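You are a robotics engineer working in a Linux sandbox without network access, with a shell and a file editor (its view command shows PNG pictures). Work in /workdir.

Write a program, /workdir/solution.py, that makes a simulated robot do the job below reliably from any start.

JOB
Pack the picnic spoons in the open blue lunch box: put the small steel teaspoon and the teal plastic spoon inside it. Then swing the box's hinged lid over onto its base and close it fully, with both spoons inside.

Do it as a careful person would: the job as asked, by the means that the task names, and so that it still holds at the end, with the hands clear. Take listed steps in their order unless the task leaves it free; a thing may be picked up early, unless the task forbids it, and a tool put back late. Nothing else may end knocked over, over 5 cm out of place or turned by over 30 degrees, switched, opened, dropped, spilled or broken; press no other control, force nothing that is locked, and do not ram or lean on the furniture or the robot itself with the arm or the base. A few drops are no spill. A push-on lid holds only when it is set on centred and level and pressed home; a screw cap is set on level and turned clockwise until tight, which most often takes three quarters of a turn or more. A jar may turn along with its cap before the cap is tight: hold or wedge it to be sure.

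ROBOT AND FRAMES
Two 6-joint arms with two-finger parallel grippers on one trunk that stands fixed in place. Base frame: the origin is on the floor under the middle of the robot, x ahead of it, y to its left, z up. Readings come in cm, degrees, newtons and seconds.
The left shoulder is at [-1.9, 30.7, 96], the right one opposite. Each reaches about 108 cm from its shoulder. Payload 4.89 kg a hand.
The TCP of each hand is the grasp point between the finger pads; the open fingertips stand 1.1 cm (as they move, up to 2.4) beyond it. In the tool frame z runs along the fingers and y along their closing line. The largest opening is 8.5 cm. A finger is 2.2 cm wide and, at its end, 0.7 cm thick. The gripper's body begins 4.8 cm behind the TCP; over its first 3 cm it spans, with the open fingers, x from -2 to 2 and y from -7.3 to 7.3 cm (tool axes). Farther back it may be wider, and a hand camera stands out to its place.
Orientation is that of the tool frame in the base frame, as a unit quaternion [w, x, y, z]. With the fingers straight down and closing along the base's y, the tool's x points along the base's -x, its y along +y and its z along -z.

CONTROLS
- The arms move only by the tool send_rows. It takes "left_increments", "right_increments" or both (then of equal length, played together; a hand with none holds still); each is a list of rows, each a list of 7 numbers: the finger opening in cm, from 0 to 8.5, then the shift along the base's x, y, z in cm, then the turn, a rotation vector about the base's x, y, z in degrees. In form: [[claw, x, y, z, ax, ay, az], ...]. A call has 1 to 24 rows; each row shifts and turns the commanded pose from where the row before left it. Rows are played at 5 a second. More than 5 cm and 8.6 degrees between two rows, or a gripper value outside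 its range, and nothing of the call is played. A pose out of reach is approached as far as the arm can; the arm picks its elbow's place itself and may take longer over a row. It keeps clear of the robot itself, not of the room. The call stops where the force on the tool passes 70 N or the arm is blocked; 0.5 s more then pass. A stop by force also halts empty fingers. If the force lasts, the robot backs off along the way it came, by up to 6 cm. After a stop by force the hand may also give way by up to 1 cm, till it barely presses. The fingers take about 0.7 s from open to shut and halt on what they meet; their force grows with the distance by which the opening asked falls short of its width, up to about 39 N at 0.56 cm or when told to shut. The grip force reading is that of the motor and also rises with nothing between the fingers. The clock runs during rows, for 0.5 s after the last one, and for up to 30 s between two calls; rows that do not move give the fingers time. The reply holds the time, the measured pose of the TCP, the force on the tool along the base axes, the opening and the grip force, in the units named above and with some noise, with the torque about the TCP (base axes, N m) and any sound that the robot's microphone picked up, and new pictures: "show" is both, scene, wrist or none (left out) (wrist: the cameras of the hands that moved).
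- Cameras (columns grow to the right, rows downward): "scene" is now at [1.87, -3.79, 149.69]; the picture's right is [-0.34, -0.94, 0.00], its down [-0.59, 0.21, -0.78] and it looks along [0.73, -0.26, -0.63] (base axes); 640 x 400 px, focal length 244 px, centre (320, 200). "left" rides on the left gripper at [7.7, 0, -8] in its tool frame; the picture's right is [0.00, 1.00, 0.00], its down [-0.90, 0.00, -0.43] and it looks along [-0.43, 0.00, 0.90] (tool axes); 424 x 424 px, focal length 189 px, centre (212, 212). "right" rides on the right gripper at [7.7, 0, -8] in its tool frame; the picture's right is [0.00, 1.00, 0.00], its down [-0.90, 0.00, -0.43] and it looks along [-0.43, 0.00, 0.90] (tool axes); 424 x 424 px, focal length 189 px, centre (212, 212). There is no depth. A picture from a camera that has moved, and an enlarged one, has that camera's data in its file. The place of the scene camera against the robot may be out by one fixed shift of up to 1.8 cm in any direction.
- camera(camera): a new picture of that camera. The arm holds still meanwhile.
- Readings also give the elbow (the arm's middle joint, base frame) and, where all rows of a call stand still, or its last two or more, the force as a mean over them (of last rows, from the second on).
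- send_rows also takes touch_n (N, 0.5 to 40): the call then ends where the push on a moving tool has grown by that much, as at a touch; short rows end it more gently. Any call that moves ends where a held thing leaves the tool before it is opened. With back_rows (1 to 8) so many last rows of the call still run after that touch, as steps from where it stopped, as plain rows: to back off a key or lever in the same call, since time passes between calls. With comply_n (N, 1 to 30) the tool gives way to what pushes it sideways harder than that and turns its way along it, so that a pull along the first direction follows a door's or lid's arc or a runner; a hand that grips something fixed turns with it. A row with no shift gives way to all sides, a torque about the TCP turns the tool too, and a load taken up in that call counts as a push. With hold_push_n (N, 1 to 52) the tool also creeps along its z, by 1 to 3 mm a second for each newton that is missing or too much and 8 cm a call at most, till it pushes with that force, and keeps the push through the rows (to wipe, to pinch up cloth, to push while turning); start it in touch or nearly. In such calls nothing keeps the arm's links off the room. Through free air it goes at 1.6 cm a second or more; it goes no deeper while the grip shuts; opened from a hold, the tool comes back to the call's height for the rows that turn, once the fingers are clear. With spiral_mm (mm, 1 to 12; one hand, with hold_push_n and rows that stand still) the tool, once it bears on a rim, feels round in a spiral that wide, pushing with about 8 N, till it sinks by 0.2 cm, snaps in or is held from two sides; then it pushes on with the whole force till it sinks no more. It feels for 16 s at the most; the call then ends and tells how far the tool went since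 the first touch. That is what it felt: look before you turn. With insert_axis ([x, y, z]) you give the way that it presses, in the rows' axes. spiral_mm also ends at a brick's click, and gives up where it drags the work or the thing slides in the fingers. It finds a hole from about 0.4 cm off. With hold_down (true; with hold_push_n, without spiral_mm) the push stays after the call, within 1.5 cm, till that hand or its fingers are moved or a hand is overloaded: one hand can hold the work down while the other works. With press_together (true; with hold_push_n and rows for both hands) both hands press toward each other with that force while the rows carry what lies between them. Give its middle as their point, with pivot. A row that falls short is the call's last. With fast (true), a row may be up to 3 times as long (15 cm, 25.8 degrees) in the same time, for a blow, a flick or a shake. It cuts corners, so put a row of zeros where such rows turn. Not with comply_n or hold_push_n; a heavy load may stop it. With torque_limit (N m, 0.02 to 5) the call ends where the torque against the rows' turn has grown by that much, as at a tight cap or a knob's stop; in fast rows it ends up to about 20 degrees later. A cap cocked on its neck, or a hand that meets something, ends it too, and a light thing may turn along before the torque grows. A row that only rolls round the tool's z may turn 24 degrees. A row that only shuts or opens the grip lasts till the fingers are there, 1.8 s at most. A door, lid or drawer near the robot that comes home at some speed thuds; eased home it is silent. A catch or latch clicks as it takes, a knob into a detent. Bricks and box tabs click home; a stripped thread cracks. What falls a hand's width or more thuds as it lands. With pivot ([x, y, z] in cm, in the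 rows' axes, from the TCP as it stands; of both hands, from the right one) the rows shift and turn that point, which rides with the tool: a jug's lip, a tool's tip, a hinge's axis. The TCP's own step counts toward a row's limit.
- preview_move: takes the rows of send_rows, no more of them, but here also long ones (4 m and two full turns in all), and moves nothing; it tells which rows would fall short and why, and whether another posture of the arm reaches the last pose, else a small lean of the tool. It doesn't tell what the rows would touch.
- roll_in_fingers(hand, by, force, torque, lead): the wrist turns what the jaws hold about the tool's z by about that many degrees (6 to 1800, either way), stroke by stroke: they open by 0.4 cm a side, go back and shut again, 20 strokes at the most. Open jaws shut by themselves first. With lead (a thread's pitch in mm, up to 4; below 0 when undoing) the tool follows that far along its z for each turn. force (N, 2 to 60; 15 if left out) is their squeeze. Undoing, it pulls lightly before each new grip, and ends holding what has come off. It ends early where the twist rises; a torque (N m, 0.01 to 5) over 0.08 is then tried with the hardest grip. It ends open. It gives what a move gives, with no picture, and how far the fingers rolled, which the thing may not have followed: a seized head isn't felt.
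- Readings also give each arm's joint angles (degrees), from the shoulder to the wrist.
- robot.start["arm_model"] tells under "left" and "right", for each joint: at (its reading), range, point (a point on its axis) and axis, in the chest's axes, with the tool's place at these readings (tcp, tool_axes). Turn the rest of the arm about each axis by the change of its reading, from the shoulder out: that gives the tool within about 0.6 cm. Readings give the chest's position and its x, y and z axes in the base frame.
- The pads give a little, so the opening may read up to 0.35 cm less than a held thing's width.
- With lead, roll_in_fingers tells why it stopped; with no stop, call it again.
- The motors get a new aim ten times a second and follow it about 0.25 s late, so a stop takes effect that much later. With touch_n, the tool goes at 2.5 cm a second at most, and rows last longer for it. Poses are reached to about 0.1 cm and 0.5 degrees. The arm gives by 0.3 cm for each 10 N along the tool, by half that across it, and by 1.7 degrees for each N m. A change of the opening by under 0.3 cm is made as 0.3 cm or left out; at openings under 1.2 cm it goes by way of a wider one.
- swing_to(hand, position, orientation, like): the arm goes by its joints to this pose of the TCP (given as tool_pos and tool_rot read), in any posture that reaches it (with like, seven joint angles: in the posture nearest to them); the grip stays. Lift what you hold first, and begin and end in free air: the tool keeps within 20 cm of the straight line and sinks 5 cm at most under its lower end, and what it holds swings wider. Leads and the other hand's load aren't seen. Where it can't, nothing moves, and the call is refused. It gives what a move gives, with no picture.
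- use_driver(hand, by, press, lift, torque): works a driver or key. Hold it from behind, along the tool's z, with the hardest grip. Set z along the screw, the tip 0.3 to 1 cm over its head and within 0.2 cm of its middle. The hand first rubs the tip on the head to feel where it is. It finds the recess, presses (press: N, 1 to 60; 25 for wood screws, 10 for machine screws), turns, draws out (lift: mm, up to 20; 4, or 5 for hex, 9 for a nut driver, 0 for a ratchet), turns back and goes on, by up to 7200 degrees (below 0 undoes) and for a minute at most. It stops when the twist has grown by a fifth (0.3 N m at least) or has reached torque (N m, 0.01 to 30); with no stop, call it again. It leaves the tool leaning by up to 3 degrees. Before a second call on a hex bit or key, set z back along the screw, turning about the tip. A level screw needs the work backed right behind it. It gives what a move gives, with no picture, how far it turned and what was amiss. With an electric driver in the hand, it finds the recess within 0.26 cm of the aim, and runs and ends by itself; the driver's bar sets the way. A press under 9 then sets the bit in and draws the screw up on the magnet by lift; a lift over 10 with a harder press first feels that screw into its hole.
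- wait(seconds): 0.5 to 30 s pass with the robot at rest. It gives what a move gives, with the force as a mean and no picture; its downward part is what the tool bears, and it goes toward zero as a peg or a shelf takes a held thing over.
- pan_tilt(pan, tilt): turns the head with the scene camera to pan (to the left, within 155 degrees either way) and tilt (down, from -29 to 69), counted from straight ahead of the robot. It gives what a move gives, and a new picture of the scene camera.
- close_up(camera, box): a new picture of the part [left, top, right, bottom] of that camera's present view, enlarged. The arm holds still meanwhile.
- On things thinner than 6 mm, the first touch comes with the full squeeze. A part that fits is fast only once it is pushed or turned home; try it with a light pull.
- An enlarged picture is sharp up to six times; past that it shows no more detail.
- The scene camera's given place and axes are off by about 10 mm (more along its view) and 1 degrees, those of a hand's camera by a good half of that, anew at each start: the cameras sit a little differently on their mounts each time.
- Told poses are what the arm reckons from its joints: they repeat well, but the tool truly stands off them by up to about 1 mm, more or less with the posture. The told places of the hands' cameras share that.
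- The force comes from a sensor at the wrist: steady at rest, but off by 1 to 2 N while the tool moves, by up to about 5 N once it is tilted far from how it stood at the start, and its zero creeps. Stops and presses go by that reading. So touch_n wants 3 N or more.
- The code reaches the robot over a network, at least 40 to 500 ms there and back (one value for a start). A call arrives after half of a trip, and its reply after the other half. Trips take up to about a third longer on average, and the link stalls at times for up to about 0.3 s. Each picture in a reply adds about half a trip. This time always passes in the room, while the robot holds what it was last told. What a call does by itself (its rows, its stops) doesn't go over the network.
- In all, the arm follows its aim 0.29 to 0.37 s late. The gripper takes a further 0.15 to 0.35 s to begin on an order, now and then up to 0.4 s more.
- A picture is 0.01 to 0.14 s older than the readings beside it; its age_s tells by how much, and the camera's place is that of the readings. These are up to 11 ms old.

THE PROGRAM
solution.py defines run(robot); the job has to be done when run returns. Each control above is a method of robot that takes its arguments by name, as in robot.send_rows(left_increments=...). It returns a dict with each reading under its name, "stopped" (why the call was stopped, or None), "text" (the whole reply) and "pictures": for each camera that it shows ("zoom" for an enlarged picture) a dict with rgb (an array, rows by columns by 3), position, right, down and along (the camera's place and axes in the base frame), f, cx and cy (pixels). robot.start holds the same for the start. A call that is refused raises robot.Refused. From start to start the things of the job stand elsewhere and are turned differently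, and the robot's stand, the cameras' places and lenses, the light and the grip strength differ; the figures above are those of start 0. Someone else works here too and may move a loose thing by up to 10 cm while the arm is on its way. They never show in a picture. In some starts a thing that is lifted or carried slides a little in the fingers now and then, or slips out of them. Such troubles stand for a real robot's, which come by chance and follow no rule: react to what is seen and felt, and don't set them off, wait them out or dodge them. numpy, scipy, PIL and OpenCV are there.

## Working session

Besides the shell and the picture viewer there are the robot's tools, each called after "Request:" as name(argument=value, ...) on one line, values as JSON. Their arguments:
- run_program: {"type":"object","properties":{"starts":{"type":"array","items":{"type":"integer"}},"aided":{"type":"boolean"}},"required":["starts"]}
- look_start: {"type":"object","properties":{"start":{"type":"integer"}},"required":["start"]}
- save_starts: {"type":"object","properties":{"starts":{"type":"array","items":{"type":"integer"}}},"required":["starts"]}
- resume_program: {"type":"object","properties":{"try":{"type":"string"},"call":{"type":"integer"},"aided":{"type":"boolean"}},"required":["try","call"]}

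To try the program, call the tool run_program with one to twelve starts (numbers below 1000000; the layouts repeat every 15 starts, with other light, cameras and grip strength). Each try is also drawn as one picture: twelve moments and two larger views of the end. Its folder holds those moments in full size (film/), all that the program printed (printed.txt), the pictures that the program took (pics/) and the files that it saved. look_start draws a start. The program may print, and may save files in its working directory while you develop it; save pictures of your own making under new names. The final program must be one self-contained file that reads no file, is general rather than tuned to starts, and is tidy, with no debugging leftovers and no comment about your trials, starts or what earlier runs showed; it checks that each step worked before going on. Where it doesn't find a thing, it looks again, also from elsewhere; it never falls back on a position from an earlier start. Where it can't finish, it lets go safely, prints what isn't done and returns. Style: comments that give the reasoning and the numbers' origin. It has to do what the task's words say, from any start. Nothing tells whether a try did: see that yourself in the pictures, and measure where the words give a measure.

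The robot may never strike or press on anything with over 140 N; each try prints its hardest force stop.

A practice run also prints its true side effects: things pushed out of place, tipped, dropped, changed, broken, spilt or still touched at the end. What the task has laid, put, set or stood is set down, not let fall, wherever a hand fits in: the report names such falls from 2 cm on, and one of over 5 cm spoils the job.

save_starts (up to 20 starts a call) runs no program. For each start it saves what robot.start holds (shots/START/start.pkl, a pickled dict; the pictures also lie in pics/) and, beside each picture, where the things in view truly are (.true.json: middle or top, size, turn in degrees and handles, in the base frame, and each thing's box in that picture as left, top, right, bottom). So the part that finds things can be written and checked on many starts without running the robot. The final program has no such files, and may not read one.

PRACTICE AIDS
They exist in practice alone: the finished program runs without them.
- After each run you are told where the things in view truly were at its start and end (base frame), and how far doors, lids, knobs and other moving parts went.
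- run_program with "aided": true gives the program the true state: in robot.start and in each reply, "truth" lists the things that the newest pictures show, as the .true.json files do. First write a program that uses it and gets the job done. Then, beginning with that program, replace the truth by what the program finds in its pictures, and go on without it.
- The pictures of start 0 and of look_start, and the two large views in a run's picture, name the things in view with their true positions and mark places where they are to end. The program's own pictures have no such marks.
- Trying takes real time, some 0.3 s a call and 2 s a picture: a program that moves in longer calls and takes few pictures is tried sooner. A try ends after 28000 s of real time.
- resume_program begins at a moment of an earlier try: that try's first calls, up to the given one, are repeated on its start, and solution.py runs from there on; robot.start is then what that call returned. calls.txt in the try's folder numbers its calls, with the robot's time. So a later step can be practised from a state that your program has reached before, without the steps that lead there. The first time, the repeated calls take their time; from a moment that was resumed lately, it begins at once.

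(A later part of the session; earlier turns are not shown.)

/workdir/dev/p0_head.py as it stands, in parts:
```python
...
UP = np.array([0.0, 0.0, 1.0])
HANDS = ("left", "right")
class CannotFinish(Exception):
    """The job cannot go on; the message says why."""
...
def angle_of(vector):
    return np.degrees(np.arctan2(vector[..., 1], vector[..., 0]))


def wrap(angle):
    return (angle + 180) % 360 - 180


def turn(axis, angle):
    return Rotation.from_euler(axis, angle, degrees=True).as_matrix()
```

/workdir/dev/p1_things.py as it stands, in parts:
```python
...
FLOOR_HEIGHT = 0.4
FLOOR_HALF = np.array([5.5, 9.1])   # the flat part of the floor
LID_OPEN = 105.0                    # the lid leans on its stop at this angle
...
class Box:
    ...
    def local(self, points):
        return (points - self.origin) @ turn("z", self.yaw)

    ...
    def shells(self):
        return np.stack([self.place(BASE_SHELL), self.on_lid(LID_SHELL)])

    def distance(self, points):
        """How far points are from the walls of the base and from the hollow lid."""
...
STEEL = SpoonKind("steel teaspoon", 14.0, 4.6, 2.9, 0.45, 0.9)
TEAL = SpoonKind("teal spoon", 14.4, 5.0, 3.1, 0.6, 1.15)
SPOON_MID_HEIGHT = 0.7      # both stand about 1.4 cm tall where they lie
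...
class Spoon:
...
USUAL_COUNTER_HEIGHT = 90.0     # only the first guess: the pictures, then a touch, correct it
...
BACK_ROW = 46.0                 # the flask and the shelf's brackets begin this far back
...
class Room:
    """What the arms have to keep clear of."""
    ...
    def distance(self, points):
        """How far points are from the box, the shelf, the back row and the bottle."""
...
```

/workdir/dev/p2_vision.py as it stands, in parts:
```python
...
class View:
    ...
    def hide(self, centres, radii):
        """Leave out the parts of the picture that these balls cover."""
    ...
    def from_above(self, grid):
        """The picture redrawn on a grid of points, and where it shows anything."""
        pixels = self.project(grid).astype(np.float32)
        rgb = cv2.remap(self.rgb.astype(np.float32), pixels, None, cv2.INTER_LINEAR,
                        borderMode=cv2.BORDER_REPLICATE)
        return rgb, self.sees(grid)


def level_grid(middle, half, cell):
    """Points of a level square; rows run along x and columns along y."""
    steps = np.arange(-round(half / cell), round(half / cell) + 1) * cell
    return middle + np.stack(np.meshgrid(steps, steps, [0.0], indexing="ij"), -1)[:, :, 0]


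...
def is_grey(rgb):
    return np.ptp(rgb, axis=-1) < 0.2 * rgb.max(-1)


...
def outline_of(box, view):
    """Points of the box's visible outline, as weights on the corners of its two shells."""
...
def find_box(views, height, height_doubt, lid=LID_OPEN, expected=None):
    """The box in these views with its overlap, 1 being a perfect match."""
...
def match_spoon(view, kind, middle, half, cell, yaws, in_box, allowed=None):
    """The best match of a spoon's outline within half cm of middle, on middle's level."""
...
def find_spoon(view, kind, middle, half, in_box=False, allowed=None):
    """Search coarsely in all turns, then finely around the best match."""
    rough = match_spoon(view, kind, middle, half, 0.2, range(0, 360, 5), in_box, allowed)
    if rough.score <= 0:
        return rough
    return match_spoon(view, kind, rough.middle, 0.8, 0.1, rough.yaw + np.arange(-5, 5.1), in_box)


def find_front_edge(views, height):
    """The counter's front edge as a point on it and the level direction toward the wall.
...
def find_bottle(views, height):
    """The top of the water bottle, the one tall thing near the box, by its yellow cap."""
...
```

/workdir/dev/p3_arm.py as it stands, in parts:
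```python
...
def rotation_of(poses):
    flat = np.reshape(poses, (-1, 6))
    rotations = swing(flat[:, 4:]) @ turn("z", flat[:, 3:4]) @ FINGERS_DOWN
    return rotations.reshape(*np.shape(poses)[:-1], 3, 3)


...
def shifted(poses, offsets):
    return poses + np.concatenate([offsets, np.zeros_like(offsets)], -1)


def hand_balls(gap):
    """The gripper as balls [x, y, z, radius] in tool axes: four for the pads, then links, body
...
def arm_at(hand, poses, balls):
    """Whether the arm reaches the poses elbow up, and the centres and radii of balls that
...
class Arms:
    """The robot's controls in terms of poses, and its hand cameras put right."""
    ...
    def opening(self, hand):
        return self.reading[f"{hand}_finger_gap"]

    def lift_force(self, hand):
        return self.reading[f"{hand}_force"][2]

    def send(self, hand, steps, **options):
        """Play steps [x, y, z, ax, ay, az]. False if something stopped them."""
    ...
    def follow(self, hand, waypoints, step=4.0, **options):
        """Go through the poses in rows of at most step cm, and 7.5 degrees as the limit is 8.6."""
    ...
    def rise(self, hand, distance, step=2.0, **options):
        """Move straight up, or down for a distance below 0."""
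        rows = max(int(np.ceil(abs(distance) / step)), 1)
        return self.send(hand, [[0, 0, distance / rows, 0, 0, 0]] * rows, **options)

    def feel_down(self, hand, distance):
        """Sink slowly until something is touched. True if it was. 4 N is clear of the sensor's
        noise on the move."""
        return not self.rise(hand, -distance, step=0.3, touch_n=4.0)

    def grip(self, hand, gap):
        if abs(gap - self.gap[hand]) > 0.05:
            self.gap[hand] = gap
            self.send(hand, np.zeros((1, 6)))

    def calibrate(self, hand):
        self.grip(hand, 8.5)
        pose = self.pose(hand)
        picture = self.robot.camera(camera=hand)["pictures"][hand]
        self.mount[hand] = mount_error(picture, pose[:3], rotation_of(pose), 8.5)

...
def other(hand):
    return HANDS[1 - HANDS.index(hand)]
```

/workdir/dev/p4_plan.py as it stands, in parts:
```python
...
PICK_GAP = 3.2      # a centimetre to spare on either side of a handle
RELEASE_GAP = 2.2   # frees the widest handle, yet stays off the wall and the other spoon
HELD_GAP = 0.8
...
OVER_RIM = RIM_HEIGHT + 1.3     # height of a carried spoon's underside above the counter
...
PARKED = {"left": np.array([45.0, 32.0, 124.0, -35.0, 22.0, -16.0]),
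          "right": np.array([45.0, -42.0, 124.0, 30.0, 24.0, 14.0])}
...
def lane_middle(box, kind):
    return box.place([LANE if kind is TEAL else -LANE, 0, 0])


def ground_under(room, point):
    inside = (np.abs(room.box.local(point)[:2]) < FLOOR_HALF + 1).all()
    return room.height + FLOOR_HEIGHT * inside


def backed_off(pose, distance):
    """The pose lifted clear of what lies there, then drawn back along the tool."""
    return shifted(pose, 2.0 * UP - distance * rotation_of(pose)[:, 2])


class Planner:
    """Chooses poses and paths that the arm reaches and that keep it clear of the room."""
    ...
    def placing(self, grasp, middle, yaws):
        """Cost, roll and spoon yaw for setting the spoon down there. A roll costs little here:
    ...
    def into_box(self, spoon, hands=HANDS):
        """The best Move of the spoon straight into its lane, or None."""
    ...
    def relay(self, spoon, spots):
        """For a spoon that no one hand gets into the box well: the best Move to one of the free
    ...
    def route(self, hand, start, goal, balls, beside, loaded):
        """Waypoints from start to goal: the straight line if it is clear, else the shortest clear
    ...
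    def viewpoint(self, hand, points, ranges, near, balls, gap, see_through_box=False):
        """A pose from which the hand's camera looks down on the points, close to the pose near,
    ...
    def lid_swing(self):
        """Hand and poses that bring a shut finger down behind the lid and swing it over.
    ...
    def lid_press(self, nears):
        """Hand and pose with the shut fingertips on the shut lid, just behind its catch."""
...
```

```bash
cd /workdir/dev; cat > p5_job.py <<'EOF'
# ---------------------------------------------------------------- the job

GOOD_OVERLAP = 0.85     # a right fit of the box gives over 0.9, a wrong one under 0.8
GOOD_SCORE = 0.4        # a spoon gives over 0.55, other things under 0.3
RELAY_COST = 12.0       # a second grasp is worth sparing this many degrees of lean
PRESS_LIMIT = 55.0      # a catch takes up to 40 N at its tab, so up to 50 N just behind it


class Setback(Exception):
    """A step did not work out; the job goes on from a fresh look."""


class Job:
    def __init__(self, robot):
        self.arms = Arms(robot)
        self.room = None
        self.plan = None
        self.height_doubt = 10.0    # cm; shrinks once the counter is seen, and again once touched
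        self.spoons = {}            # where each loose spoon was last seen or lost
        self.packed = set()
        self.held = None            # the Grasp, while a spoon is in the fingers
        self.shut = False
        self.worker = "right"

    # ---- moving

    def balls(self, hand):
        if self.held and self.held.hand == hand:
            return self.held.balls()
        return hand_balls(self.arms.gap[hand])

    def travel(self, hand, goal):
        """Move through free air to the pose, with the other hand parked."""
        if hand != self.worker:
            self.route_to(self.worker, PARKED[self.worker])
            self.worker = hand
        self.route_to(hand, goal)

    def route_to(self, hand, goal):
        loaded = bool(self.held) and self.held.hand == hand
        for _ in range(3):
            start = self.arms.pose(hand)
            if np.linalg.norm((goal - start) * [1, 1, 1, 0.15, 0.15, 0.15]) < 0.3:
                return
            path = self.plan.route(hand, start, goal, self.balls(hand),
                                   self.arms.balls(other(hand)), loaded)
            self.arms.follow(hand, path, step=3.0 if loaded else 4.0)
            if loaded:
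                self.check_hold()
        if np.linalg.norm(goal[:3] - self.arms.pose(hand)[:3]) > 1:
            raise Setback(f"the {hand} hand did not get to its place")

    def check_hold(self):
        """Either handle keeps the fingers at least 0.45 cm apart."""
        hand, kind = self.held.hand, self.held.kind
        if self.arms.opening(hand) < 0.25 or "left the tool" in str(self.arms.reading["stopped"]):
            below = np.append(self.arms.pose(hand)[:2], self.room.height + SPOON_MID_HEIGHT)
            self.spoons[kind] = Spoon(kind, below, self.spoons[kind].yaw)
            self.held = None
            raise Setback(f"the {kind.name} is not in the fingers")

    # ---- looking

    def look(self, hand):
        """A view for finding the box: without the spoon in the fingers."""
        view = self.arms.look(hand)
        if self.held:
            _, centres, radii = arm_at(self.held.hand, self.arms.pose(self.held.hand),
                                       self.held.balls())
            spoon = slice(len(hand_balls(0)), len(self.held.balls()))
            view.hide(centres[spoon], radii[spoon] + 0.5)
        return view

    def go_and_see(self, hands, points, ranges, near=None, whole_box=False):
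        """Bring whichever of the hands does it best to look at the points, and name that hand."""
        options = [(*self.plan.viewpoint(hand, points, ranges,
                                         self.arms.pose(hand) if near is None else near,
                                         self.balls(hand), self.arms.gap[hand], whole_box), hand)
                   for hand in hands]
        cost, pose, hand = min(options, key=lambda option: option[0])
        if not np.isfinite(cost):
            raise Setback("no hand can look there")
        self.travel(hand, pose)
        return hand

    def survey(self):
        """Find counter, box and bottle from the parking places, or from others near them."""
        for hand in HANDS:
            self.arms.follow(hand, [PARKED[hand]])
            self.arms.calibrate(hand)
            self.arms.grip(hand, 0.0)
        for change in ([0, 0, 0, 0, 0, 0], [0, 0, 4, 0, 10, 0], [0, 0, 4, 0, -14, 0]):
            for hand in HANDS:
                self.arms.follow(hand, [PARKED[hand] + change])
            views = [self.arms.look(hand) for hand in HANDS]
            box, overlap = find_box(views, USUAL_COUNTER_HEIGHT, self.height_doubt)
            edge = find_front_edge(views, box.origin[2]) if overlap > GOOD_OVERLAP - 0.1 else None
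            if edge:
                self.room = Room(*edge, box.origin[2], box, find_bottle(views, box.origin[2]))
                self.plan = Planner(self.room)
                self.height_doubt = 1.0
                return
        raise CannotFinish("the open lunch box was not found on the counter")

    def refit_box(self, views, lids):
        """Take the box's place from these views if they show enough of it. True if they do."""
        known = self.room.box
        for lid in lids:
            box, overlap = find_box(views, self.room.height, self.height_doubt, lid, known)
            if overlap > GOOD_OVERLAP and sum(len(outline_of(box, view)) for view in views) > 30:
                if box.lid < 20:    # a shut box looks the same from the front and from behind
                    box.yaw = known.yaw + wrap(2 * (box.yaw - known.yaw)) / 2
                self.room.box = box
                return True
        return False

    def view_box(self, hands, lids):
        """Find the box from above, from elsewhere if need be."""
        for ranges in ((36, 42), (48, 55)):
            points = self.room.box.shells()[:, ::7].reshape(-1, 3)
            hand = self.go_and_see(hands, points, ranges, whole_box=True)
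            if self.refit_box([self.look(hand)], lids):
                return
        self.travel(hand, PARKED[hand])
        if not self.refit_box([self.look(hand) for hand in HANDS], lids):
            raise CannotFinish("the lunch box is lost from sight or has fallen over")

    def box_has_moved(self, lids=(LID_OPEN,)):
        """Look at the box again, if possible from where the hands are. True if it is no longer
        where the plans took it to be, or if the hand had to go and look."""
        before = self.room.box.shells()[0]
        if not self.refit_box([self.look(hand) for hand in HANDS], lids):
            self.view_box([self.worker], lids)
            return True
        return np.linalg.norm(self.room.box.shells()[0] - before, axis=1).max() > 1.0

    def on_counter(self, points):
        depth = self.room.depth(points)
        return (depth > -2) & (depth < BACK_ROW)

    def counter_point(self, y):
        """The middle of the counter's free strip at this distance to the left."""
        return (self.room.edge + 18 * self.room.inward + y * np.cross(UP, self.room.inward)
                ) * [1, 1, 0] + (self.room.height + SPOON_MID_HEIGHT) * UP

    def view_counter(self, y):
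        middle = self.counter_point(y)
        hand = self.go_and_see(["left" if y > 0 else "right"],
                               level_grid(middle, 15, 15).reshape(-1, 3), (40, 46))
        return self.arms.look(hand)

    def search(self, kind, not_at):
        """Sweep the counter for a spoon, noting the other one on the way."""
        def allowed(points):
            fresh = self.on_counter(points)
            for place in not_at:
                fresh &= np.linalg.norm(points - place, axis=-1) > 5
            return fresh

        for y in (12, -12, 34, -36):
            view = self.view_counter(y)
            for sought in {STEEL, TEAL} - self.packed - set(self.spoons):
                spoon = find_spoon(view, sought, self.counter_point(y), 26, allowed=allowed)
                if spoon.score > GOOD_SCORE - 0.1:
                    self.spoons[sought] = spoon
            if kind in self.spoons:
                return
        raise Setback(f"the {kind.name} was not found")

    def take_stock(self):
        """Look into the box and note which spoons lie wholly on its floor."""
        for _ in range(3):
            before = self.room.box
            floor = level_grid(np.zeros(3), 1, 1).reshape(-1, 3) * [3.5, 7.5, 0] + 1.2 * UP
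            hand = self.go_and_see(HANDS, before.place(floor), (26, 32))
            view = self.arms.look(hand)
            if not self.refit_box([view], [LID_OPEN]):
                self.view_box(HANDS, [LID_OPEN])
            elif np.linalg.norm(self.room.box.origin - before.origin) < 3:
                break
        box, self.packed = self.room.box, set()
        for kind in (STEEL, TEAL):
            spoon = find_spoon(view, kind, box.place((FLOOR_HEIGHT + SPOON_MID_HEIGHT) * UP), 13,
                               in_box=True, allowed=lambda points: (
                                   np.abs(box.local(points)[..., :2]) < FLOOR_HALF + 3).all(-1))
            if spoon.score > GOOD_SCORE:
                ends = box.local(spoon.along([-kind.length / 2, kind.length / 2]))[:, :2]
                self.spoons[kind] = spoon
                if (np.abs(ends) < FLOOR_HALF + 1.0).all():
                    self.packed.add(kind)
                    del self.spoons[kind]

    # ---- the spoons

    def free_spots(self, kind):
        """Places on bare counter with room for a spoon and the hand that takes it."""
        spoon = self.spoons[kind]
        y = (spoon.middle + self.room.box.origin)[1] / 2
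        grid = level_grid(self.counter_point(y), 24, 0.5)
        rgb, seen = self.view_counter(y).from_above(grid)
        bare = is_grey(rgb) & seen & (self.room.depth(grid) > 1) & self.on_counter(grid)
        for neighbour in self.spoons.values():
            if neighbour is not spoon:
                for point in neighbour.along([-5, 0, 5]):
                    bare &= np.linalg.norm(grid - point, axis=-1) > 2
        room_around = 0.5 * ndimage.distance_transform_edt(np.pad(bare, 1))[1:-1, 1:-1]
        roomy = (room_around > 8.5) & (self.room.box.distance(grid + 14 * UP) > 12)
        return list(grid[::8, ::8][roomy[::8, ::8]])

    def choose_move(self, kind):
        """The Move for this spoon, and the spot it goes to; None stands for the box."""
        spoon = self.spoons[kind]
        move = self.plan.into_box(spoon)
        picks = self.plan.picks(spoon)
        if picks and (move is None or move.cost > picks[0][0] + RELAY_COST + 15):
            relayed, spot = self.plan.relay(spoon, self.free_spots(kind))
            if relayed and (move is None or relayed.cost + RELAY_COST < move.cost):
                return relayed, spot
        return move, None

    def close_in(self, kind):
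        """Find the spoon and look at it from close above, until it lies where the plan has it."""
        not_at = []
        for _ in range(6):
            if kind not in self.spoons:
                self.search(kind, not_at)
            guess = self.spoons[kind]
            move, spot = self.choose_move(kind) if guess.score else (None, None)
            hands, near = HANDS, None
            if move:
                hands, near = [move.grasp.hand], backed_off(self.pick_pose(move), 8)
            hand = self.go_and_see(hands, guess.along(np.linspace(-8, 8, 5)),
                                   (22, 27) if guess.score else (32,), near)
            view = self.arms.look(hand)
            ground = ground_under(self.room, guess.middle)
            spoon = find_spoon(view, kind, np.append(guess.middle[:2], ground + SPOON_MID_HEIGHT),
                               13, in_box=self.room.box.distance(guess.middle) < 6,
                               allowed=self.on_counter)
            if spoon.score < GOOD_SCORE:
                not_at += [guess.middle] if guess.score else []
                del self.spoons[kind]
                continue
            self.spoons[kind] = spoon
            if (guess.score and np.linalg.norm(spoon.middle - guess.middle) < 1.5
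                    and abs(wrap(spoon.yaw - guess.yaw)) < 10):
                if move is None:
                    raise CannotFinish(f"no hand can take the {kind.name} where it lies")
                return move, spot
        raise Setback(f"the {kind.name} was not found")

    def pick_pose(self, move):
        spoon = self.spoons[move.grasp.kind]
        ground = ground_under(self.room, spoon.along(move.grasp.at))
        return move.grasp.pose(spoon.middle, spoon.yaw, move.pick_roll, ground, PICK_GAP)

    def pick(self, move):
        arms, hand, pose = self.arms, move.grasp.hand, self.pick_pose(move)
        arms.grip(hand, PICK_GAP)
        self.travel(hand, backed_off(pose, 8))
        arms.follow(hand, [backed_off(pose, 0)], step=2.0)
        touched = arms.feel_down(hand, 2.0 + self.height_doubt + 0.7)
        error = arms.pose(hand)[2] - pose[2]
        if touched and error < self.height_doubt + 0.4:
            # Off the ground by 1.5 mm, the pads slide freely and still cover the handle.
            arms.rise(hand, 0.15)
            arms.grip(hand, 0.0)
        if not 0.3 < arms.opening(hand) < 1.6 or arms.gap[hand]:
            arms.grip(hand, PICK_GAP)
            arms.follow(hand, [backed_off(pose, 0), backed_off(pose, 8)], step=2.0)
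            raise Setback(f"the fingers missed the {move.grasp.kind.name}")
        self.held = move.grasp
        if self.height_doubt > 0.3:
            self.room.height += error
            self.height_doubt = 0.3
        pose = arms.pose(hand)
        arms.follow(hand, [backed_off(pose, 0), backed_off(pose, OVER_RIM - 2)], step=1.0)
        self.check_hold()

    def measure_hold(self):
        """Correct the Grasp by where the bowl shows, as the spoon may have slid along."""
        grasp, pose = self.held, self.arms.pose(self.held.hand)
        along = rotation_of(pose) @ turn("y", grasp.pitch)[:, 0] * (1 if grasp.flip else -1)
        middle = pose[:3] + rotation_of(pose) @ grasp.balls()[-3, :3]
        spoon = match_spoon(self.arms.look(grasp.hand), grasp.kind, middle, 4, 0.1,
                            angle_of(along) + np.array([-4, 0, 4]), True, lambda points: (
                                np.abs((points - middle) @ np.cross(UP, along)) < 0.8))
        if spoon.score > 0.3:
            self.held = replace(grasp, at=grasp.at - (spoon.middle - middle) @ along)

    def set_down(self, pose):
        """Lower the spoon until it lies, let go and rise."""
        arms, hand = self.arms, self.held.hand
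        arms.feel_down(hand, arms.pose(hand)[2] - pose[2] + 0.8)
        self.check_hold()
        if arms.pose(hand)[2] - pose[2] > 0.7:
            # An end hangs low and has touched first. 9 N turn it level between the pads.
            arms.rise(hand, pose[2] - arms.pose(hand)[2], step=0.3, touch_n=9.0)
            self.check_hold()
        if arms.pose(hand)[2] - pose[2] > 1.8:
            arms.rise(hand, pose[2] + OVER_RIM + 1 - arms.pose(hand)[2], step=1.0)
            return False
        arms.grip(hand, RELEASE_GAP)
        self.held = None
        arms.rise(hand, OVER_RIM + 1, step=1.0)
        return True

    def put_on_counter(self, move, spot):
        kind = self.held.kind
        pose = self.held.pose(spot, move.place_yaw, move.place_roll, self.room.height, HELD_GAP)
        self.travel(self.held.hand, shifted(pose, 3 * UP))
        if not self.set_down(pose):
            raise CannotFinish(f"something is in the way of the {kind.name}")
        self.spoons[kind] = Spoon(kind, spot, move.place_yaw, 1.0)

    def put_in_box(self, move, origin):
        """Carry the spoon over its lane and set it down once the box is seen to be under it.
        If that cannot be done, it goes back to its origin for a new plan."""
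        hand, kind = self.held.hand, self.held.kind
        self.box_has_moved()
        for _ in range(5):
            box = self.room.box
            cost, roll, yaw = self.plan.placing(self.held, lane_middle(box, kind),
                                                (box.yaw + 90, box.yaw - 90))
            if not np.isfinite(cost):
                break

            def target():
                now = self.room.box
                return self.held.pose(lane_middle(now, kind), yaw + wrap(now.yaw - box.yaw), roll,
                                      self.room.height + FLOOR_HEIGHT, HELD_GAP)

            self.travel(hand, shifted(target(), (OVER_RIM - FLOOR_HEIGHT) * UP))
            self.measure_hold()
            if self.box_has_moved():
                continue
            self.arms.follow(hand, [shifted(target(), (OVER_RIM - FLOOR_HEIGHT) * UP)], step=1.0)
            self.check_hold()
            if self.set_down(target()):
                self.spoons[kind] = Spoon(kind, lane_middle(box, kind), yaw)
                return
        self.put_on_counter(replace(move, place_yaw=origin.yaw, place_roll=move.pick_roll),
                            origin.middle)
        raise Setback(f"the {kind.name} could not be set into the box")

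    def pack(self, kind):
        """One go at getting this spoon into the box, by way of the counter if that is better."""
        for _ in range(3):
            move, spot = self.close_in(kind)
            self.pick(move)
            if spot is None:
                return self.put_in_box(move, self.spoons[kind])
            self.put_on_counter(move, spot)

    # ---- the lid

    def swing_lid(self):
        for _ in range(4):
            hand, poses = self.plan.lid_swing()
            self.arms.grip(hand, 0.0)
            self.travel(hand, poses[0])
            if not self.box_has_moved():
                break
        else:
            raise Setback("the box keeps moving")
        self.arms.follow(hand, poses[1:], step=1.0)
        self.arms.rise(hand, 5)

    def press_lid(self):
        """Press behind the catch in small steps until it takes. True if the lid is home."""
        arms = self.arms
        for _ in range(4):
            hand, pose = self.plan.lid_press({hand: arms.pose(hand) for hand in HANDS})
            arms.grip(hand, 0.0)
            self.travel(hand, shifted(pose, 6 * UP))
            if not self.box_has_moved([0.0]):
                break
        pose[2] += self.room.height - self.room.box.origin[2]
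        clicks = arms.clicks
        # Unlatched, the lid rests on the catch, 0.55 cm higher here than when it is home.
        if not arms.feel_down(hand, 7.5) or arms.pose(hand)[2] - pose[2] > 1.3:
            arms.rise(hand, 6)
            return False
        resting, pressed = arms.pose(hand)[2], 0.0
        # The arm gives 0.3 cm for 10 N, so each step adds 10 N at most.
        while arms.lift_force(hand) < PRESS_LIMIT - 8 and pressed < 4 and not arms.clicks > clicks:
            arms.send(hand, [[0, 0, -0.3, 0, 0, 0], [0] * 6, [0] * 6])
            pressed += 0.3
        arms.send(hand, [[0, 0, -0.2, 0, 0, 0], [0] * 6, [0] * 6])
        arms.rise(hand, pressed + 1.0, step=0.5)
        # A lid that has not caught springs back: feel how high it now lies.
        arms.feel_down(hand, 2.5)
        lying = arms.pose(hand)[2]
        arms.rise(hand, 6)
        return resting - lying > 0.3 or lying - pose[2] < 0.25

    def shut_lid(self):
        if self.room.box.lid > 60:
            self.swing_lid()
        self.room.box = replace(self.room.box, lid=0.0)
        self.view_box([self.worker], [0.0, LID_OPEN, 45.0])
        if self.room.box.lid > 60 or not self.press_lid():
            raise Setback("the lid is not shut yet")
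        self.shut = True

    # ---- all of it

    def work(self):
        self.survey()
        self.view_box(HANDS, [LID_OPEN])
        for _ in range(10):
            if len(self.packed) == 2:
                break
            try:
                self.pack(STEEL if STEEL not in self.packed else TEAL)
            except Setback as setback:
                print(f"Trying again: {setback}.")
                self.let_go()
            self.take_stock()
        if len(self.packed) < 2:
            raise CannotFinish("the spoons could not be got into the box")
        for _ in range(4):
            try:
                return self.shut_lid()
            except Setback as setback:
                print(f"Trying again: {setback}.")
        raise CannotFinish("the lid would not shut")

    def let_go(self):
        """Set a spoon that is still held down on whatever is under it."""
        if self.held:
            hand = self.held.hand
            self.arms.feel_down(hand, self.arms.pose(hand)[2] - self.room.height)
            self.arms.grip(hand, RELEASE_GAP)
            self.arms.rise(hand, OVER_RIM + 1)
            self.spoons.pop(self.held.kind, None)
            self.held = None

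    def withdraw(self):
        if self.room:
            self.let_go()
            try:
                self.route_to(self.worker, PARKED[self.worker])
            except (CannotFinish, Setback):
                self.arms.rise(self.worker, 8)


def run(robot):
    job = Job(robot)
    try:
        job.work()
    except (CannotFinish, Setback, robot.Refused) as trouble:
        print(f"Stopped: {trouble}.")
    job.withdraw()
    undone = [f"the {kind.name} is not in the box" for kind in (STEEL, TEAL)
              if kind not in job.packed] + ([] if job.shut else ["the lid is not shut"])
    print("Not done: " + "; ".join(undone) + "." if undone
          else "Done: both spoons are in the lunch box and its lid is latched.")
EOF
cat > trace.py <<'EOF'


# ---- dev tracer
import time as _t, builtins as _b
np.set_printoptions(precision=1, suppress=True, linewidth=200)
_log = open('trace.txt', 'w', buffering=1)
def _p(*a): _b.print(*a, file=_log)
def print(*a): _b.print(*a); _p('PRINT', *a)
def _s(x):
    if isinstance(x, Spoon): return f'{x.kind.name[:4]}{x.middle} {wrap(x.yaw):.0f} s={x.score:.2f}'
    if isinstance(x, Box): return f'box{x.origin} {wrap(x.yaw):.1f} lid {x.lid:.0f}'
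    if isinstance(x, Grasp): return f'{x.hand} at{x.at:.1f} f{x.flip} p{x.pitch}'
    if isinstance(x, Move): return f'move {x.cost:.0f} {_s(x.grasp)} r{x.pick_roll},{x.place_roll}'
    if isinstance(x, tuple): return ' '.join(_s(y) for y in x)
    if isinstance(x, (float, np.floating)): return f'{x:.2f}'
    return str(x)
def _fn(name):
    f = globals()[name]
    def g(*a, **k):
        t = _t.process_time(); r = f(*a, **k); _p('   ', name, _s(r), f'{_t.process_time()-t:.1f}s'); return r
    globals()[name] = g
for _n in ('find_spoon', 'find_box', 'mount_error', 'find_front_edge', 'find_bottle'): _fn(_n)
def _m(name, ret=False):
    f = getattr(Job, name)
    def g(self, *a, **k):
        if not ret: _p(name, 't', self.arms.reading['time_s'])
        r = f(self, *a, **k)
        if ret: _p(' ', name, '->', _s(r), _s(self.held) if self.held else '', len(self.packed), f'h={self.room.height:.2f}')
        return r
    setattr(Job, name, g)
for _n in ('pack', 'pick', 'put_in_box', 'put_on_counter', 'set_down', 'swing_lid', 'search', 'view_box', 'free_spots'): _m(_n)
for _n in ('choose_move', 'measure_hold', 'take_stock', 'box_has_moved', 'press_lid'): _m(_n, True)
class _Spy:
    def __init__(s, r): s.r = r; s.start = r.start; s.Refused = r.Refused; s.n = 0; s.last = {}
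    def __getattr__(s, name):
        def f(**k):
            r = getattr(s.r, name)(**k); s.n += 1
            if name == 'send_rows':
                h = 'left' if 'left_increments' in k else 'right'
                _p(f'      #{s.n} t{r["time_s"]} {h[0]} n{len(k[h+"_increments"])}', r[h+'_tool_pos'], 'Fz', r[h+'_force'][2], 'gap', r[h+'_finger_gap'], ('STOP ' + r['stopped'][:75]) if r['stopped'] else '', r.get('heard', ''))
            else: _p(f'      #{s.n} {name} {k.get("camera")}')
            for t in r.get('truth', []):
                if t['name'] in ('teaspoon', 'teal plastic spoon', 'lunch box', 'lunch box lid'):
                    v = (t.get('top') or t.get('centre'), t.get('yaw', t.get('now')), t.get('tilt'))
                    key = t['name'] + ('T' if 'top' in t else '')
                    if s.last.get(key) != v: _p('        TRUE', key, *v)
                    s.last[key] = v
            return r
        return f
_run = run
def run(robot): return _run(_Spy(robot))
EOF
cat > build.sh <<'EOF'
#!/bin/bash
cd /workdir/dev; cat p0_head.py p1_things.py p2_vision.py p3_arm.py p4_plan.py p5_job.py > ../solution.py
[ "$1" = dev ] && cat trace.py $2 >> ../solution.py
python3 -m py_compile ../solution.py && rm -rf ../__pycache__ && wc -l ../solution.py
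EOF
chmod +x build.sh; ./build.sh dev
```

```text
1441 ../solution.py
```

Request:
run_program(starts=[0], aided=true)

```text
start 0: the program ran to its end; ended at 178 s after 93 calls; force stops 0; side effects: none; picture: runs/008_start0/film.png
truly, at the start (base frame, cm): teaspoon middle [73.6, -5.1, 91.7], turned -99.0 degrees; lunch box top [69.8, -27.3, 91.4], turned 123.0 degrees; teal plastic spoon middle [58.9, 21.0, 91.7], turned -127.0 degrees; lunch box lid middle [60.4, -33.3, 102.0], turned to 105.0 degrees (shut 0.0, open 105.0); lid middle [82.7, -44.5, 112.0], turned -177.0 degrees; lunch box middle [69.8, -27.3, 93.1], turned 123.0 degrees
truly, at the end (base frame, cm): lunch box lid middle [70.2, -27.7, 97.7], turned to -0.0 degrees (shut 0.0, open 105.0); lid middle [82.7, -44.5, 112.0], turned -177.0 degrees; lunch box middle [70.0, -27.9, 93.1], turned 123.0 degrees; dish cloth middle [70.2, 47.0, 91.1], its own corners [[54.0, 62.1, 91.1], [55.1, 31.9, 91.2], [85.5, 32.4, 91.1], [84.4, 62.6, 91.3]], 100% lying open; water bottle middle [82.7, -44.5, 101.6], turned -177.0 degrees
truly, parts that move: lunch box lid turns from 0 (shut) to 105 (open) degrees: 105 at the start, -0 to 105 on the way, -0 at the end; left dish cupboard cupboard door turns from 0 (shut) to 94 (open) degrees: 0 at the start, 0 to 0 on the way, 0 at the end; top dish cupboard drawer slides from 0 (shut) to 475 (open) mm: 0 at the start, 0 to 0 on the way, 0 at the end; second dish cupboard drawer slides from 0 (shut) to 475 (open) mm: 0 at the start, 0 to 0 on the way, 0 at the end
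Trying again: the fingers missed the teal spoon.
Done: both spoons are in the lunch box and its lid is latched.
```

```bash
cd /workdir; ls; ls runs; cat runs/008_start0/trace.txt | cut -c1-260 | head -150
```

```text
dev
pics
runs
shots
solution.py
start0
v
002_start0
003_start0
004_start0
005_start0
007_start17
007_start19
007_start20
007_start22
007_start25
007_start26
008_start0
      #1 t2.6 l n9 [44.91, 32.07, 124.03] Fz -0.4 gap 8.5  
        TRUE teaspoon [73.6, -5.1, 91.7] -99.0 0
        TRUE lunch boxT [69.8, -27.3, 91.4] 123.0 None
        TRUE teal plastic spoon [58.9, 21.0, 91.7] -127.0 0
        TRUE lunch box lid [60.4, -33.3, 102.0] 105.0 None
        TRUE lunch box [69.8, -27.3, 93.1] 123.0 0
      #2 camera left
    mount_error [-0.1 -0.1 -0.2] 0.4s
      #3 t5.3 l n1 [45.0, 31.99, 124.03] Fz -0.1 gap 0.0  
      #4 t7.8 r n8 [45.0, -41.95, 124.0] Fz -1.8 gap 8.5  
      #5 camera right
    mount_error [-0.7 -0.2  0. ] 0.3s
      #6 t10.6 r n1 [44.96, -41.99, 124.0] Fz -1.9 gap 0.0  
      #7 t11.7 l n1 [45.0, 31.99, 124.03] Fz 0.0 gap 0.0  
      #8 t12.8 r n1 [44.98, -42.04, 123.98] Fz -1.5 gap 0.0  
      #9 camera left
      #10 camera right
    find_box box[ 69.9 -26.9  90.9] 33.6 lid 104 0.94 0.4s
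    find_front_edge [54.5  0.  90.9] [1.  0.1 0. ] 0.0s
    find_bottle [ 83.6 -43.8 111.9] 0.0s
view_box t 12.8
      #11 t16.2 r n6 [55.21, -35.41, 129.26] Fz -1.9 gap 0.0  
      #12 camera right
    find_box box[ 70.  -27.1  91.2] 33.3 lid 105 0.97 0.0s
pack t 16.2
search t 16.2
      #13 t18.9 r n6 [45.04, -42.02, 124.02] Fz -1.6 gap 0.0  
      #14 t21.0 l n6 [61.31, 23.02, 126.66] Fz -0.9 gap 0.0  
      #15 camera left
    find_spoon stee[73.5 -5.  91.6] -96 s=0.88 1.5s
    find_spoon teal[58.8 21.2 91.6] -127 s=0.97 1.4s
  choose_move -> move 10 right at-1.5 f180 p0 r0,-12 None  0 h=90.87
      #16 t26.8 l n6 [45.01, 32.15, 123.96] Fz -0.3 gap 0.0  
      #17 t31.6 r n15 [74.11, 0.69, 105.55] Fz 0.0 gap 0.0  
      #18 camera right
    find_spoon stee[73.8 -4.9 91.6] -97 s=0.81 0.9s
pick t 31.6
      #19 t35.5 r n1 [74.11, 0.69, 105.55] Fz -0.1 gap 3.2  
      #20 t37.1 r n3 [73.99, -3.34, 103.22] Fz 0.1 gap 3.2  
      #21 t38.8 r n4 [74.0, -3.49, 95.3] Fz 0.5 gap 3.2  
      #22 t41.5 r n13 [74.0, -3.52, 93.41] Fz 1.1 gap 3.2 STOP stopped in row 10 (right hand): the force on the tool changed by as much as 
      #23 t42.6 r n1 [74.0, -3.52, 93.49] Fz 0.2 gap 3.2  
      #24 t44.3 r n1 [74.0, -3.51, 93.49] Fz 0.2 gap 0.74  
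        TRUE teaspoon [73.8, -5.1, 91.7] -99.0 4
      #25 t46.4 r n6 [74.02, -3.5, 99.09] Fz -1.0 gap 0.74  
        TRUE teaspoon [73.8, -5.1, 97.3] -98.0 4
put_in_box t 46.4
      #26 camera left
      #27 camera right
    find_box box[ 70.1 -27.3  90.8] 31.6 lid 106 0.85 0.8s
  box_has_moved -> False right at-1.5 f180 p0 0 h=91.02
      #28 t53.7 r n23 [69.38, -29.38, 99.36] Fz 0.9 gap 0.7  
        TRUE teaspoon [68.5, -28.7, 97.4] 123.0 16
      #29 camera right
        TRUE teaspoon [68.4, -28.7, 97.4] 123.0 16
  measure_hold -> None right at-4.5 f180 p0 0 h=91.02
      #30 camera left
      #31 camera right
    find_box box[ 70.  -27.   90.9] 35.2 lid 104 0.98 0.1s
  box_has_moved -> False right at-4.5 f180 p0 0 h=91.02
      #32 t56.7 r n3 [71.38, -31.59, 99.12] Fz 0.8 gap 0.7  
        TRUE teaspoon [70.4, -31.0, 97.2] 126.0 17
set_down t 56.7
      #33 t61.4 r n20 [71.31, -31.51, 93.95] Fz 2.6 gap 0.7 STOP stopped in row 20 (right hand): the force on the tool changed by as much as 
        TRUE teaspoon [70.3, -30.9, 92.2] 126.0 16
        TRUE lunch boxT [70.2, -27.8, 91.4] 122.0 None
        TRUE lunch box lid [60.7, -33.6, 102.0] 105.0 None
        TRUE lunch box [70.2, -27.8, 93.2] 122.0 0
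      #34 t63.1 r n1 [71.32, -31.56, 94.08] Fz 4.3 gap 2.15  
        TRUE teaspoon [70.8, -30.6, 92.1] 126.0 18
        TRUE lunch boxT [70.7, -27.4, 91.4] 122.0 None
        TRUE lunch box lid [61.3, -33.4, 102.0] 105.0 None
        TRUE lunch box [70.7, -27.4, 93.2] 122.0 0
      #35 t65.4 r n7 [71.31, -31.55, 100.55] Fz 0.2 gap 2.18  
      #36 t67.0 r n3 [73.12, -31.61, 110.01] Fz 0.0 gap 2.18  
      #37 camera right
    find_box box[ 70.8 -27.5  91.1] 33.1 lid 107 0.99 0.1s
    find_spoon stee[ 71.  -30.5  92.2] 125 s=0.90 0.8s
    find_spoon teal[ 57.8 -23.1  92.2] 0 s=0.00 0.7s
  take_stock -> None  1 h=91.02
pack t 67.0
  choose_move -> move 10 right at-1.5 f180 p0 r0,8 None  1 h=91.02
      #38 t73.9 r n18 [60.37, 23.47, 106.34] Fz -0.1 gap 2.18  
      #39 camera right
    find_spoon teal[58.9 21.3 91.7] -127 s=0.96 0.8s
pick t 73.9
      #40 t76.4 r n1 [60.39, 23.45, 106.36] Fz -0.6 gap 3.2  
      #41 t78.0 r n3 [59.75, 22.5, 103.43] Fz -0.2 gap 3.2  
      #42 t79.8 r n5 [59.83, 22.47, 95.47] Fz 0.6 gap 3.2  
        TRUE teal plastic spoon [68.6, 21.9, 91.7] -120.0 4
      #43 t82.5 r n10 [59.8, 22.45, 93.39] Fz 1.6 gap 3.2 STOP stopped in row 9 (right hand): the force on the tool changed by as much as  
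        TRUE teal plastic spoon [68.7, 21.9, 91.7] -120.0 2
      #44 t83.6 r n1 [59.82, 22.44, 93.49] Fz 0.2 gap 3.2  
      #45 t85.3 r n1 [59.82, 22.44, 93.5] Fz 0.3 gap 0.0  
      #46 t87.0 r n1 [59.82, 22.44, 93.5] Fz 0.4 gap 3.2  
      #47 t88.8 r n5 [59.86, 22.49, 103.35] Fz 0.3 gap 3.2  
PRINT Trying again: the fingers missed the teal spoon.
      #48 t92.3 r n12 [70.53, -17.82, 108.41] Fz -0.2 gap 3.2  
      #49 camera right
    find_box box[ 70.8 -27.2  91.1] 33.0 lid 106 0.99 0.0s
    find_spoon stee[ 70.9 -30.3  92.2] 125 s=0.90 0.9s
    find_spoon teal[ 57.8 -22.6  92.2] 0 s=0.00 0.7s
  take_stock -> None  1 h=91.02
pack t 92.3
  choose_move -> move 10 right at-1.5 f180 p0 r0,-8 None  1 h=91.02
      #50 t98.2 r n12 [60.44, 23.71, 106.58] Fz -0.8 gap 3.2  
      #51 camera right
    find_spoon teal[68.8 22.1 91.7] -119 s=0.82 0.9s
  choose_move -> move 21 right at-1.5 f180 p-10 r0,-12 None  1 h=91.02
      #52 t101.4 r n3 [67.32, 22.8, 106.72] Fz -1.6 gap 3.2  
      #53 camera right
    find_spoon teal[68.8 22.2 91.7] -119 s=0.95 0.9s
pick t 101.4
      #54 t104.3 r n3 [68.71, 21.93, 103.46] Fz 0.1 gap 3.2  
      #55 t106.2 r n5 [69.32, 23.27, 95.57] Fz 0.2 gap 3.2  
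      #56 t108.8 r n10 [69.34, 23.21, 93.56] Fz 1.6 gap 3.2 STOP stopped in row 9 (right hand): the force on the tool changed by as much as  
      #57 t109.9 r n1 [69.39, 23.2, 93.69] Fz 0.6 gap 3.2  
      #58 t111.7 r n1 [69.37, 23.22, 93.73] Fz 0.4 gap 0.9  
        TRUE teal plastic spoon [68.7, 21.9, 91.7] -120.0 3
      #59 t113.8 r n6 [69.06, 22.66, 99.24] Fz -0.7 gap 0.9  
        TRUE teal plastic spoon [68.4, 21.4, 97.2] -120.0 3
put_in_box t 113.8
      #60 camera left
      #61 camera right
    find_box box[ 70.7 -26.6  91. ] 33.8 lid 104 0.91 0.1s
  box_has_moved -> False right at-1.5 f180 p-10 1 h=91.02
      #62 t120.0 r n20 [71.41, -24.8, 99.32] Fz 0.4 gap 0.86  
        TRUE teal plastic spoon [72.4, -25.6, 97.3] -57.0 9
      #63 camera right
  measure_hold -> None right at-2.3 f180 p-10 1 h=91.02
      #64 camera left
      #65 camera right
        TRUE teal plastic spoon [72.4, -25.6, 97.3] -56.0 9
    find_box box[ 70.5 -26.9  91. ] 32.4 lid 103 0.97 0.1s
  box_has_moved -> False right at-2.3 f180 p-10 1 h=91.02
      #66 t122.6 r n1 [70.91, -24.37, 99.28] Fz 0.2 gap 0.86  
        TRUE teal plastic spoon [71.8, -25.2, 97.3] -58.0 9
set_down t 122.6
      #67 t127.4 r n20 [70.93, -24.36, 94.12] Fz 1.0 gap 0.86 STOP stopped in row 20 (right hand): the force on the tool changed by as much as 
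        TRUE teal plastic spoon [71.8, -25.2, 92.1] -58.0 8
      #68 t128.9 r n1 [70.94, -24.35, 94.24] Fz 2.3 gap 2.18  
        TRUE teaspoon [70.2, -31.0, 92.1] 126.0 18
        TRUE lunch boxT [70.1, -27.8, 91.4] 122.0 None
        TRUE teal plastic spoon [71.3, -25.5, 92.1] -58.0 1
        TRUE lunch box lid [60.7, -33.8, 102.0] 105.0 None
        TRUE lunch box [70.1, -27.8, 93.2] 122.0 0
      #69 t131.2 r n7 [70.88, -24.37, 100.71] Fz -0.5 gap 2.18  
        TRUE lunch boxT [70.1, -27.8, 91.4] 123.0 None
        TRUE teal plastic spoon [71.3, -25.5, 92.1] -58.0 0
        TRUE lunch box [70.1, -27.8, 93.1] 123.0 0
```

```bash
cd /workdir/dev; cat p0_head.py p1_things.py; cat build.sh
```

```text
"""Pack two spoons into the blue lunch box and shut its lid.

The hand cameras find the counter, the box and the spoons. Each spoon is pinched by its
handle, carried low and set down on the floor of the box. A fingertip then swings the lid
over and presses it home. Everything is looked at again just before it is touched, and each
step is checked before the next begins.

Units are cm, degrees and newtons, in the robot's base frame unless said otherwise.
"""
from dataclasses import dataclass, replace
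from itertools import product

import cv2
import numpy as np
from scipy import ndimage, optimize, stats
from scipy.spatial.transform import Rotation

UP = np.array([0.0, 0.0, 1.0])
HANDS = ("left", "right")


class CannotFinish(Exception):
    """The job cannot go on; the message says why."""


def heading(angle):
    """Level unit vector at this angle from the base's x."""
    return np.array([np.cos(np.radians(angle)), np.sin(np.radians(angle)), 0.0])


def angle_of(vector):
    return np.degrees(np.arctan2(vector[..., 1], vector[..., 0]))


def wrap(angle):
    return (angle + 180) % 360 - 180


def turn(axis, angle):
    return Rotation.from_euler(axis, angle, degrees=True).as_matrix()


# ---------------------------------------------------------------- shapes of the things

# Lunch box, measured from its outline in calibrated pictures and by touch. In the box's own
# frame the origin is under its middle, x runs from the hinge to the catch, y along the hinge.
HINGE = np.array([-7.0, 0.0, 4.4])
RIM_HEIGHT = 4.3
FLOOR_HEIGHT = 0.4
FLOOR_HALF = np.array([5.5, 9.1])   # the flat part of the floor
LID_OPEN = 105.0                    # the lid leans on its stop at this angle
LID_THICK = 3.1
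LID_CORNER = 13.3                   # from the hinge to where the lid's top rounds off


def rounded_ring(half_x, half_y, radius, z, middle_x=0.0):
    """Outline of a level rectangle with round corners."""
    angle = np.radians(np.concatenate([q + np.linspace(0, 90, 6) for q in (0, 90, 180, 270)]))
    side_x, side_y = np.repeat([1, -1, -1, 1], 6), np.repeat([1, 1, -1, -1], 6)
    return np.stack([middle_x + side_x * (half_x - radius) + radius * np.cos(angle),
                     side_y * (half_y - radius) + radius * np.sin(angle), np.full(24, z)], 1)


# Both halves are convex, so a few rings give their outline from any side.
BASE_SHELL = np.vstack([rounded_ring(6.0, 9.5, 2.5, 0.0), rounded_ring(6.4, 9.9, 2.8, 0.5),
                        rounded_ring(6.9, 10.4, 2.5, RIM_HEIGHT)])
LID_SHELL = np.vstack([rounded_ring(6.9, 10.4, 2.5, 0.0, 7), rounded_ring(6.8, 10.3, 2.7, 2.1, 7),
                       rounded_ring(6.3, 9.8, 2.4, 2.7, 7)])


@dataclass
class Box:
    origin: np.ndarray
    yaw: float
    lid: float = LID_OPEN

    def place(self, points):
        """Box frame to base frame."""
        return np.asarray(points) @ turn("z", self.yaw).T + self.origin

    def local(self, points):
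        return (points - self.origin) @ turn("z", self.yaw)

    def on_lid(self, points):
        """Lid frame (origin on the hinge, axes as the box's when it is shut) to base frame."""
        return self.place(np.asarray(points) @ turn("y", -self.lid).T + HINGE)

    def shells(self):
        return np.stack([self.place(BASE_SHELL), self.on_lid(LID_SHELL)])

    def distance(self, points):
        """How far points are from the walls of the base and from the hollow lid."""
        local = self.local(points)
        in_lid = (local - HINGE) @ turn("y", -self.lid) - [7, 0, 0]

        def past_wall(p, half):
            q = np.abs(p[..., :2]) - (np.array(half) - 2.5)
            return np.linalg.norm(np.maximum(q, 0), axis=-1) + np.minimum(q.max(-1), 0) - 2.5

        base = np.hypot(past_wall(local, (6.7, 10.2)), np.maximum(local[..., 2] - RIM_HEIGHT, 0))
        wall, depth = past_wall(in_lid, (6.9, 10.4)), in_lid[..., 2]
        lid_wall = np.hypot(wall, np.maximum(np.abs(depth - LID_THICK / 2) - LID_THICK / 2, 0))
        lid_top = np.hypot(np.maximum(wall, 0), depth - LID_THICK)
        return np.minimum(base, np.minimum(lid_wall, lid_top)) - 0.2


@dataclass(frozen=True)
class SpoonKind:
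    """Outline of a spoon from above, measured in close pictures."""
    name: str
    length: float
    bowl_length: float
    bowl_width: float
    neck_width: float
    end_width: float


STEEL = SpoonKind("steel teaspoon", 14.0, 4.6, 2.9, 0.45, 0.9)
TEAL = SpoonKind("teal spoon", 14.4, 5.0, 3.1, 0.6, 1.15)
SPOON_MID_HEIGHT = 0.7      # both stand about 1.4 cm tall where they lie


@dataclass
class Spoon:
    kind: SpoonKind
    middle: np.ndarray
    yaw: float              # from the handle toward the bowl
    score: float = 0.0

    def along(self, distances):
        return self.middle + np.multiply.outer(distances, heading(self.yaw))


# The kitchen, measured from the counter's top and its front edge.
USUAL_COUNTER_HEIGHT = 90.0     # only the first guess: the pictures, then a touch, correct it
SHELF_FRONT, SHELF_UNDERSIDE = 37.0, 41.0
BACK_ROW = 46.0                 # the flask and the shelf's brackets begin this far back
BOTTLE_HEIGHT, BOTTLE_RADIUS = 21.0, 3.2


@dataclass
class Room:
    """What the arms have to keep clear of."""
    edge: np.ndarray
    inward: np.ndarray
    height: float
    box: Box
    bottle: np.ndarray = None

    def depth(self, points):
        """How far points lie behind the counter's front edge."""
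        return (points - self.edge) @ self.inward

    def distance(self, points):
        """How far points are from the box, the shelf, the back row and the bottle."""
        depth, above = self.depth(points), points[..., 2] - self.height
        shelf = np.hypot(np.maximum(SHELF_FRONT - depth, 0), np.maximum(SHELF_UNDERSIDE - above, 0))
        nearest = np.minimum(np.minimum(shelf, BACK_ROW + 3 - depth), self.box.distance(points))
        if self.bottle is not None:
            off = points - self.bottle + BOTTLE_RADIUS / 2 * UP
            off[..., 2] = np.maximum(off[..., 2], 0)
            nearest = np.minimum(nearest, np.linalg.norm(off, axis=-1) - BOTTLE_RADIUS)
        return nearest


#!/bin/bash
cd /workdir/dev; cat p0_head.py p1_things.py p2_vision.py p3_arm.py p4_plan.py p5_job.py > ../solution.py
[ "$1" = dev ] && cat trace.py $2 >> ../solution.py
python3 -m py_compile ../solution.py && rm -rf ../__pycache__ && wc -l ../solution.py
```

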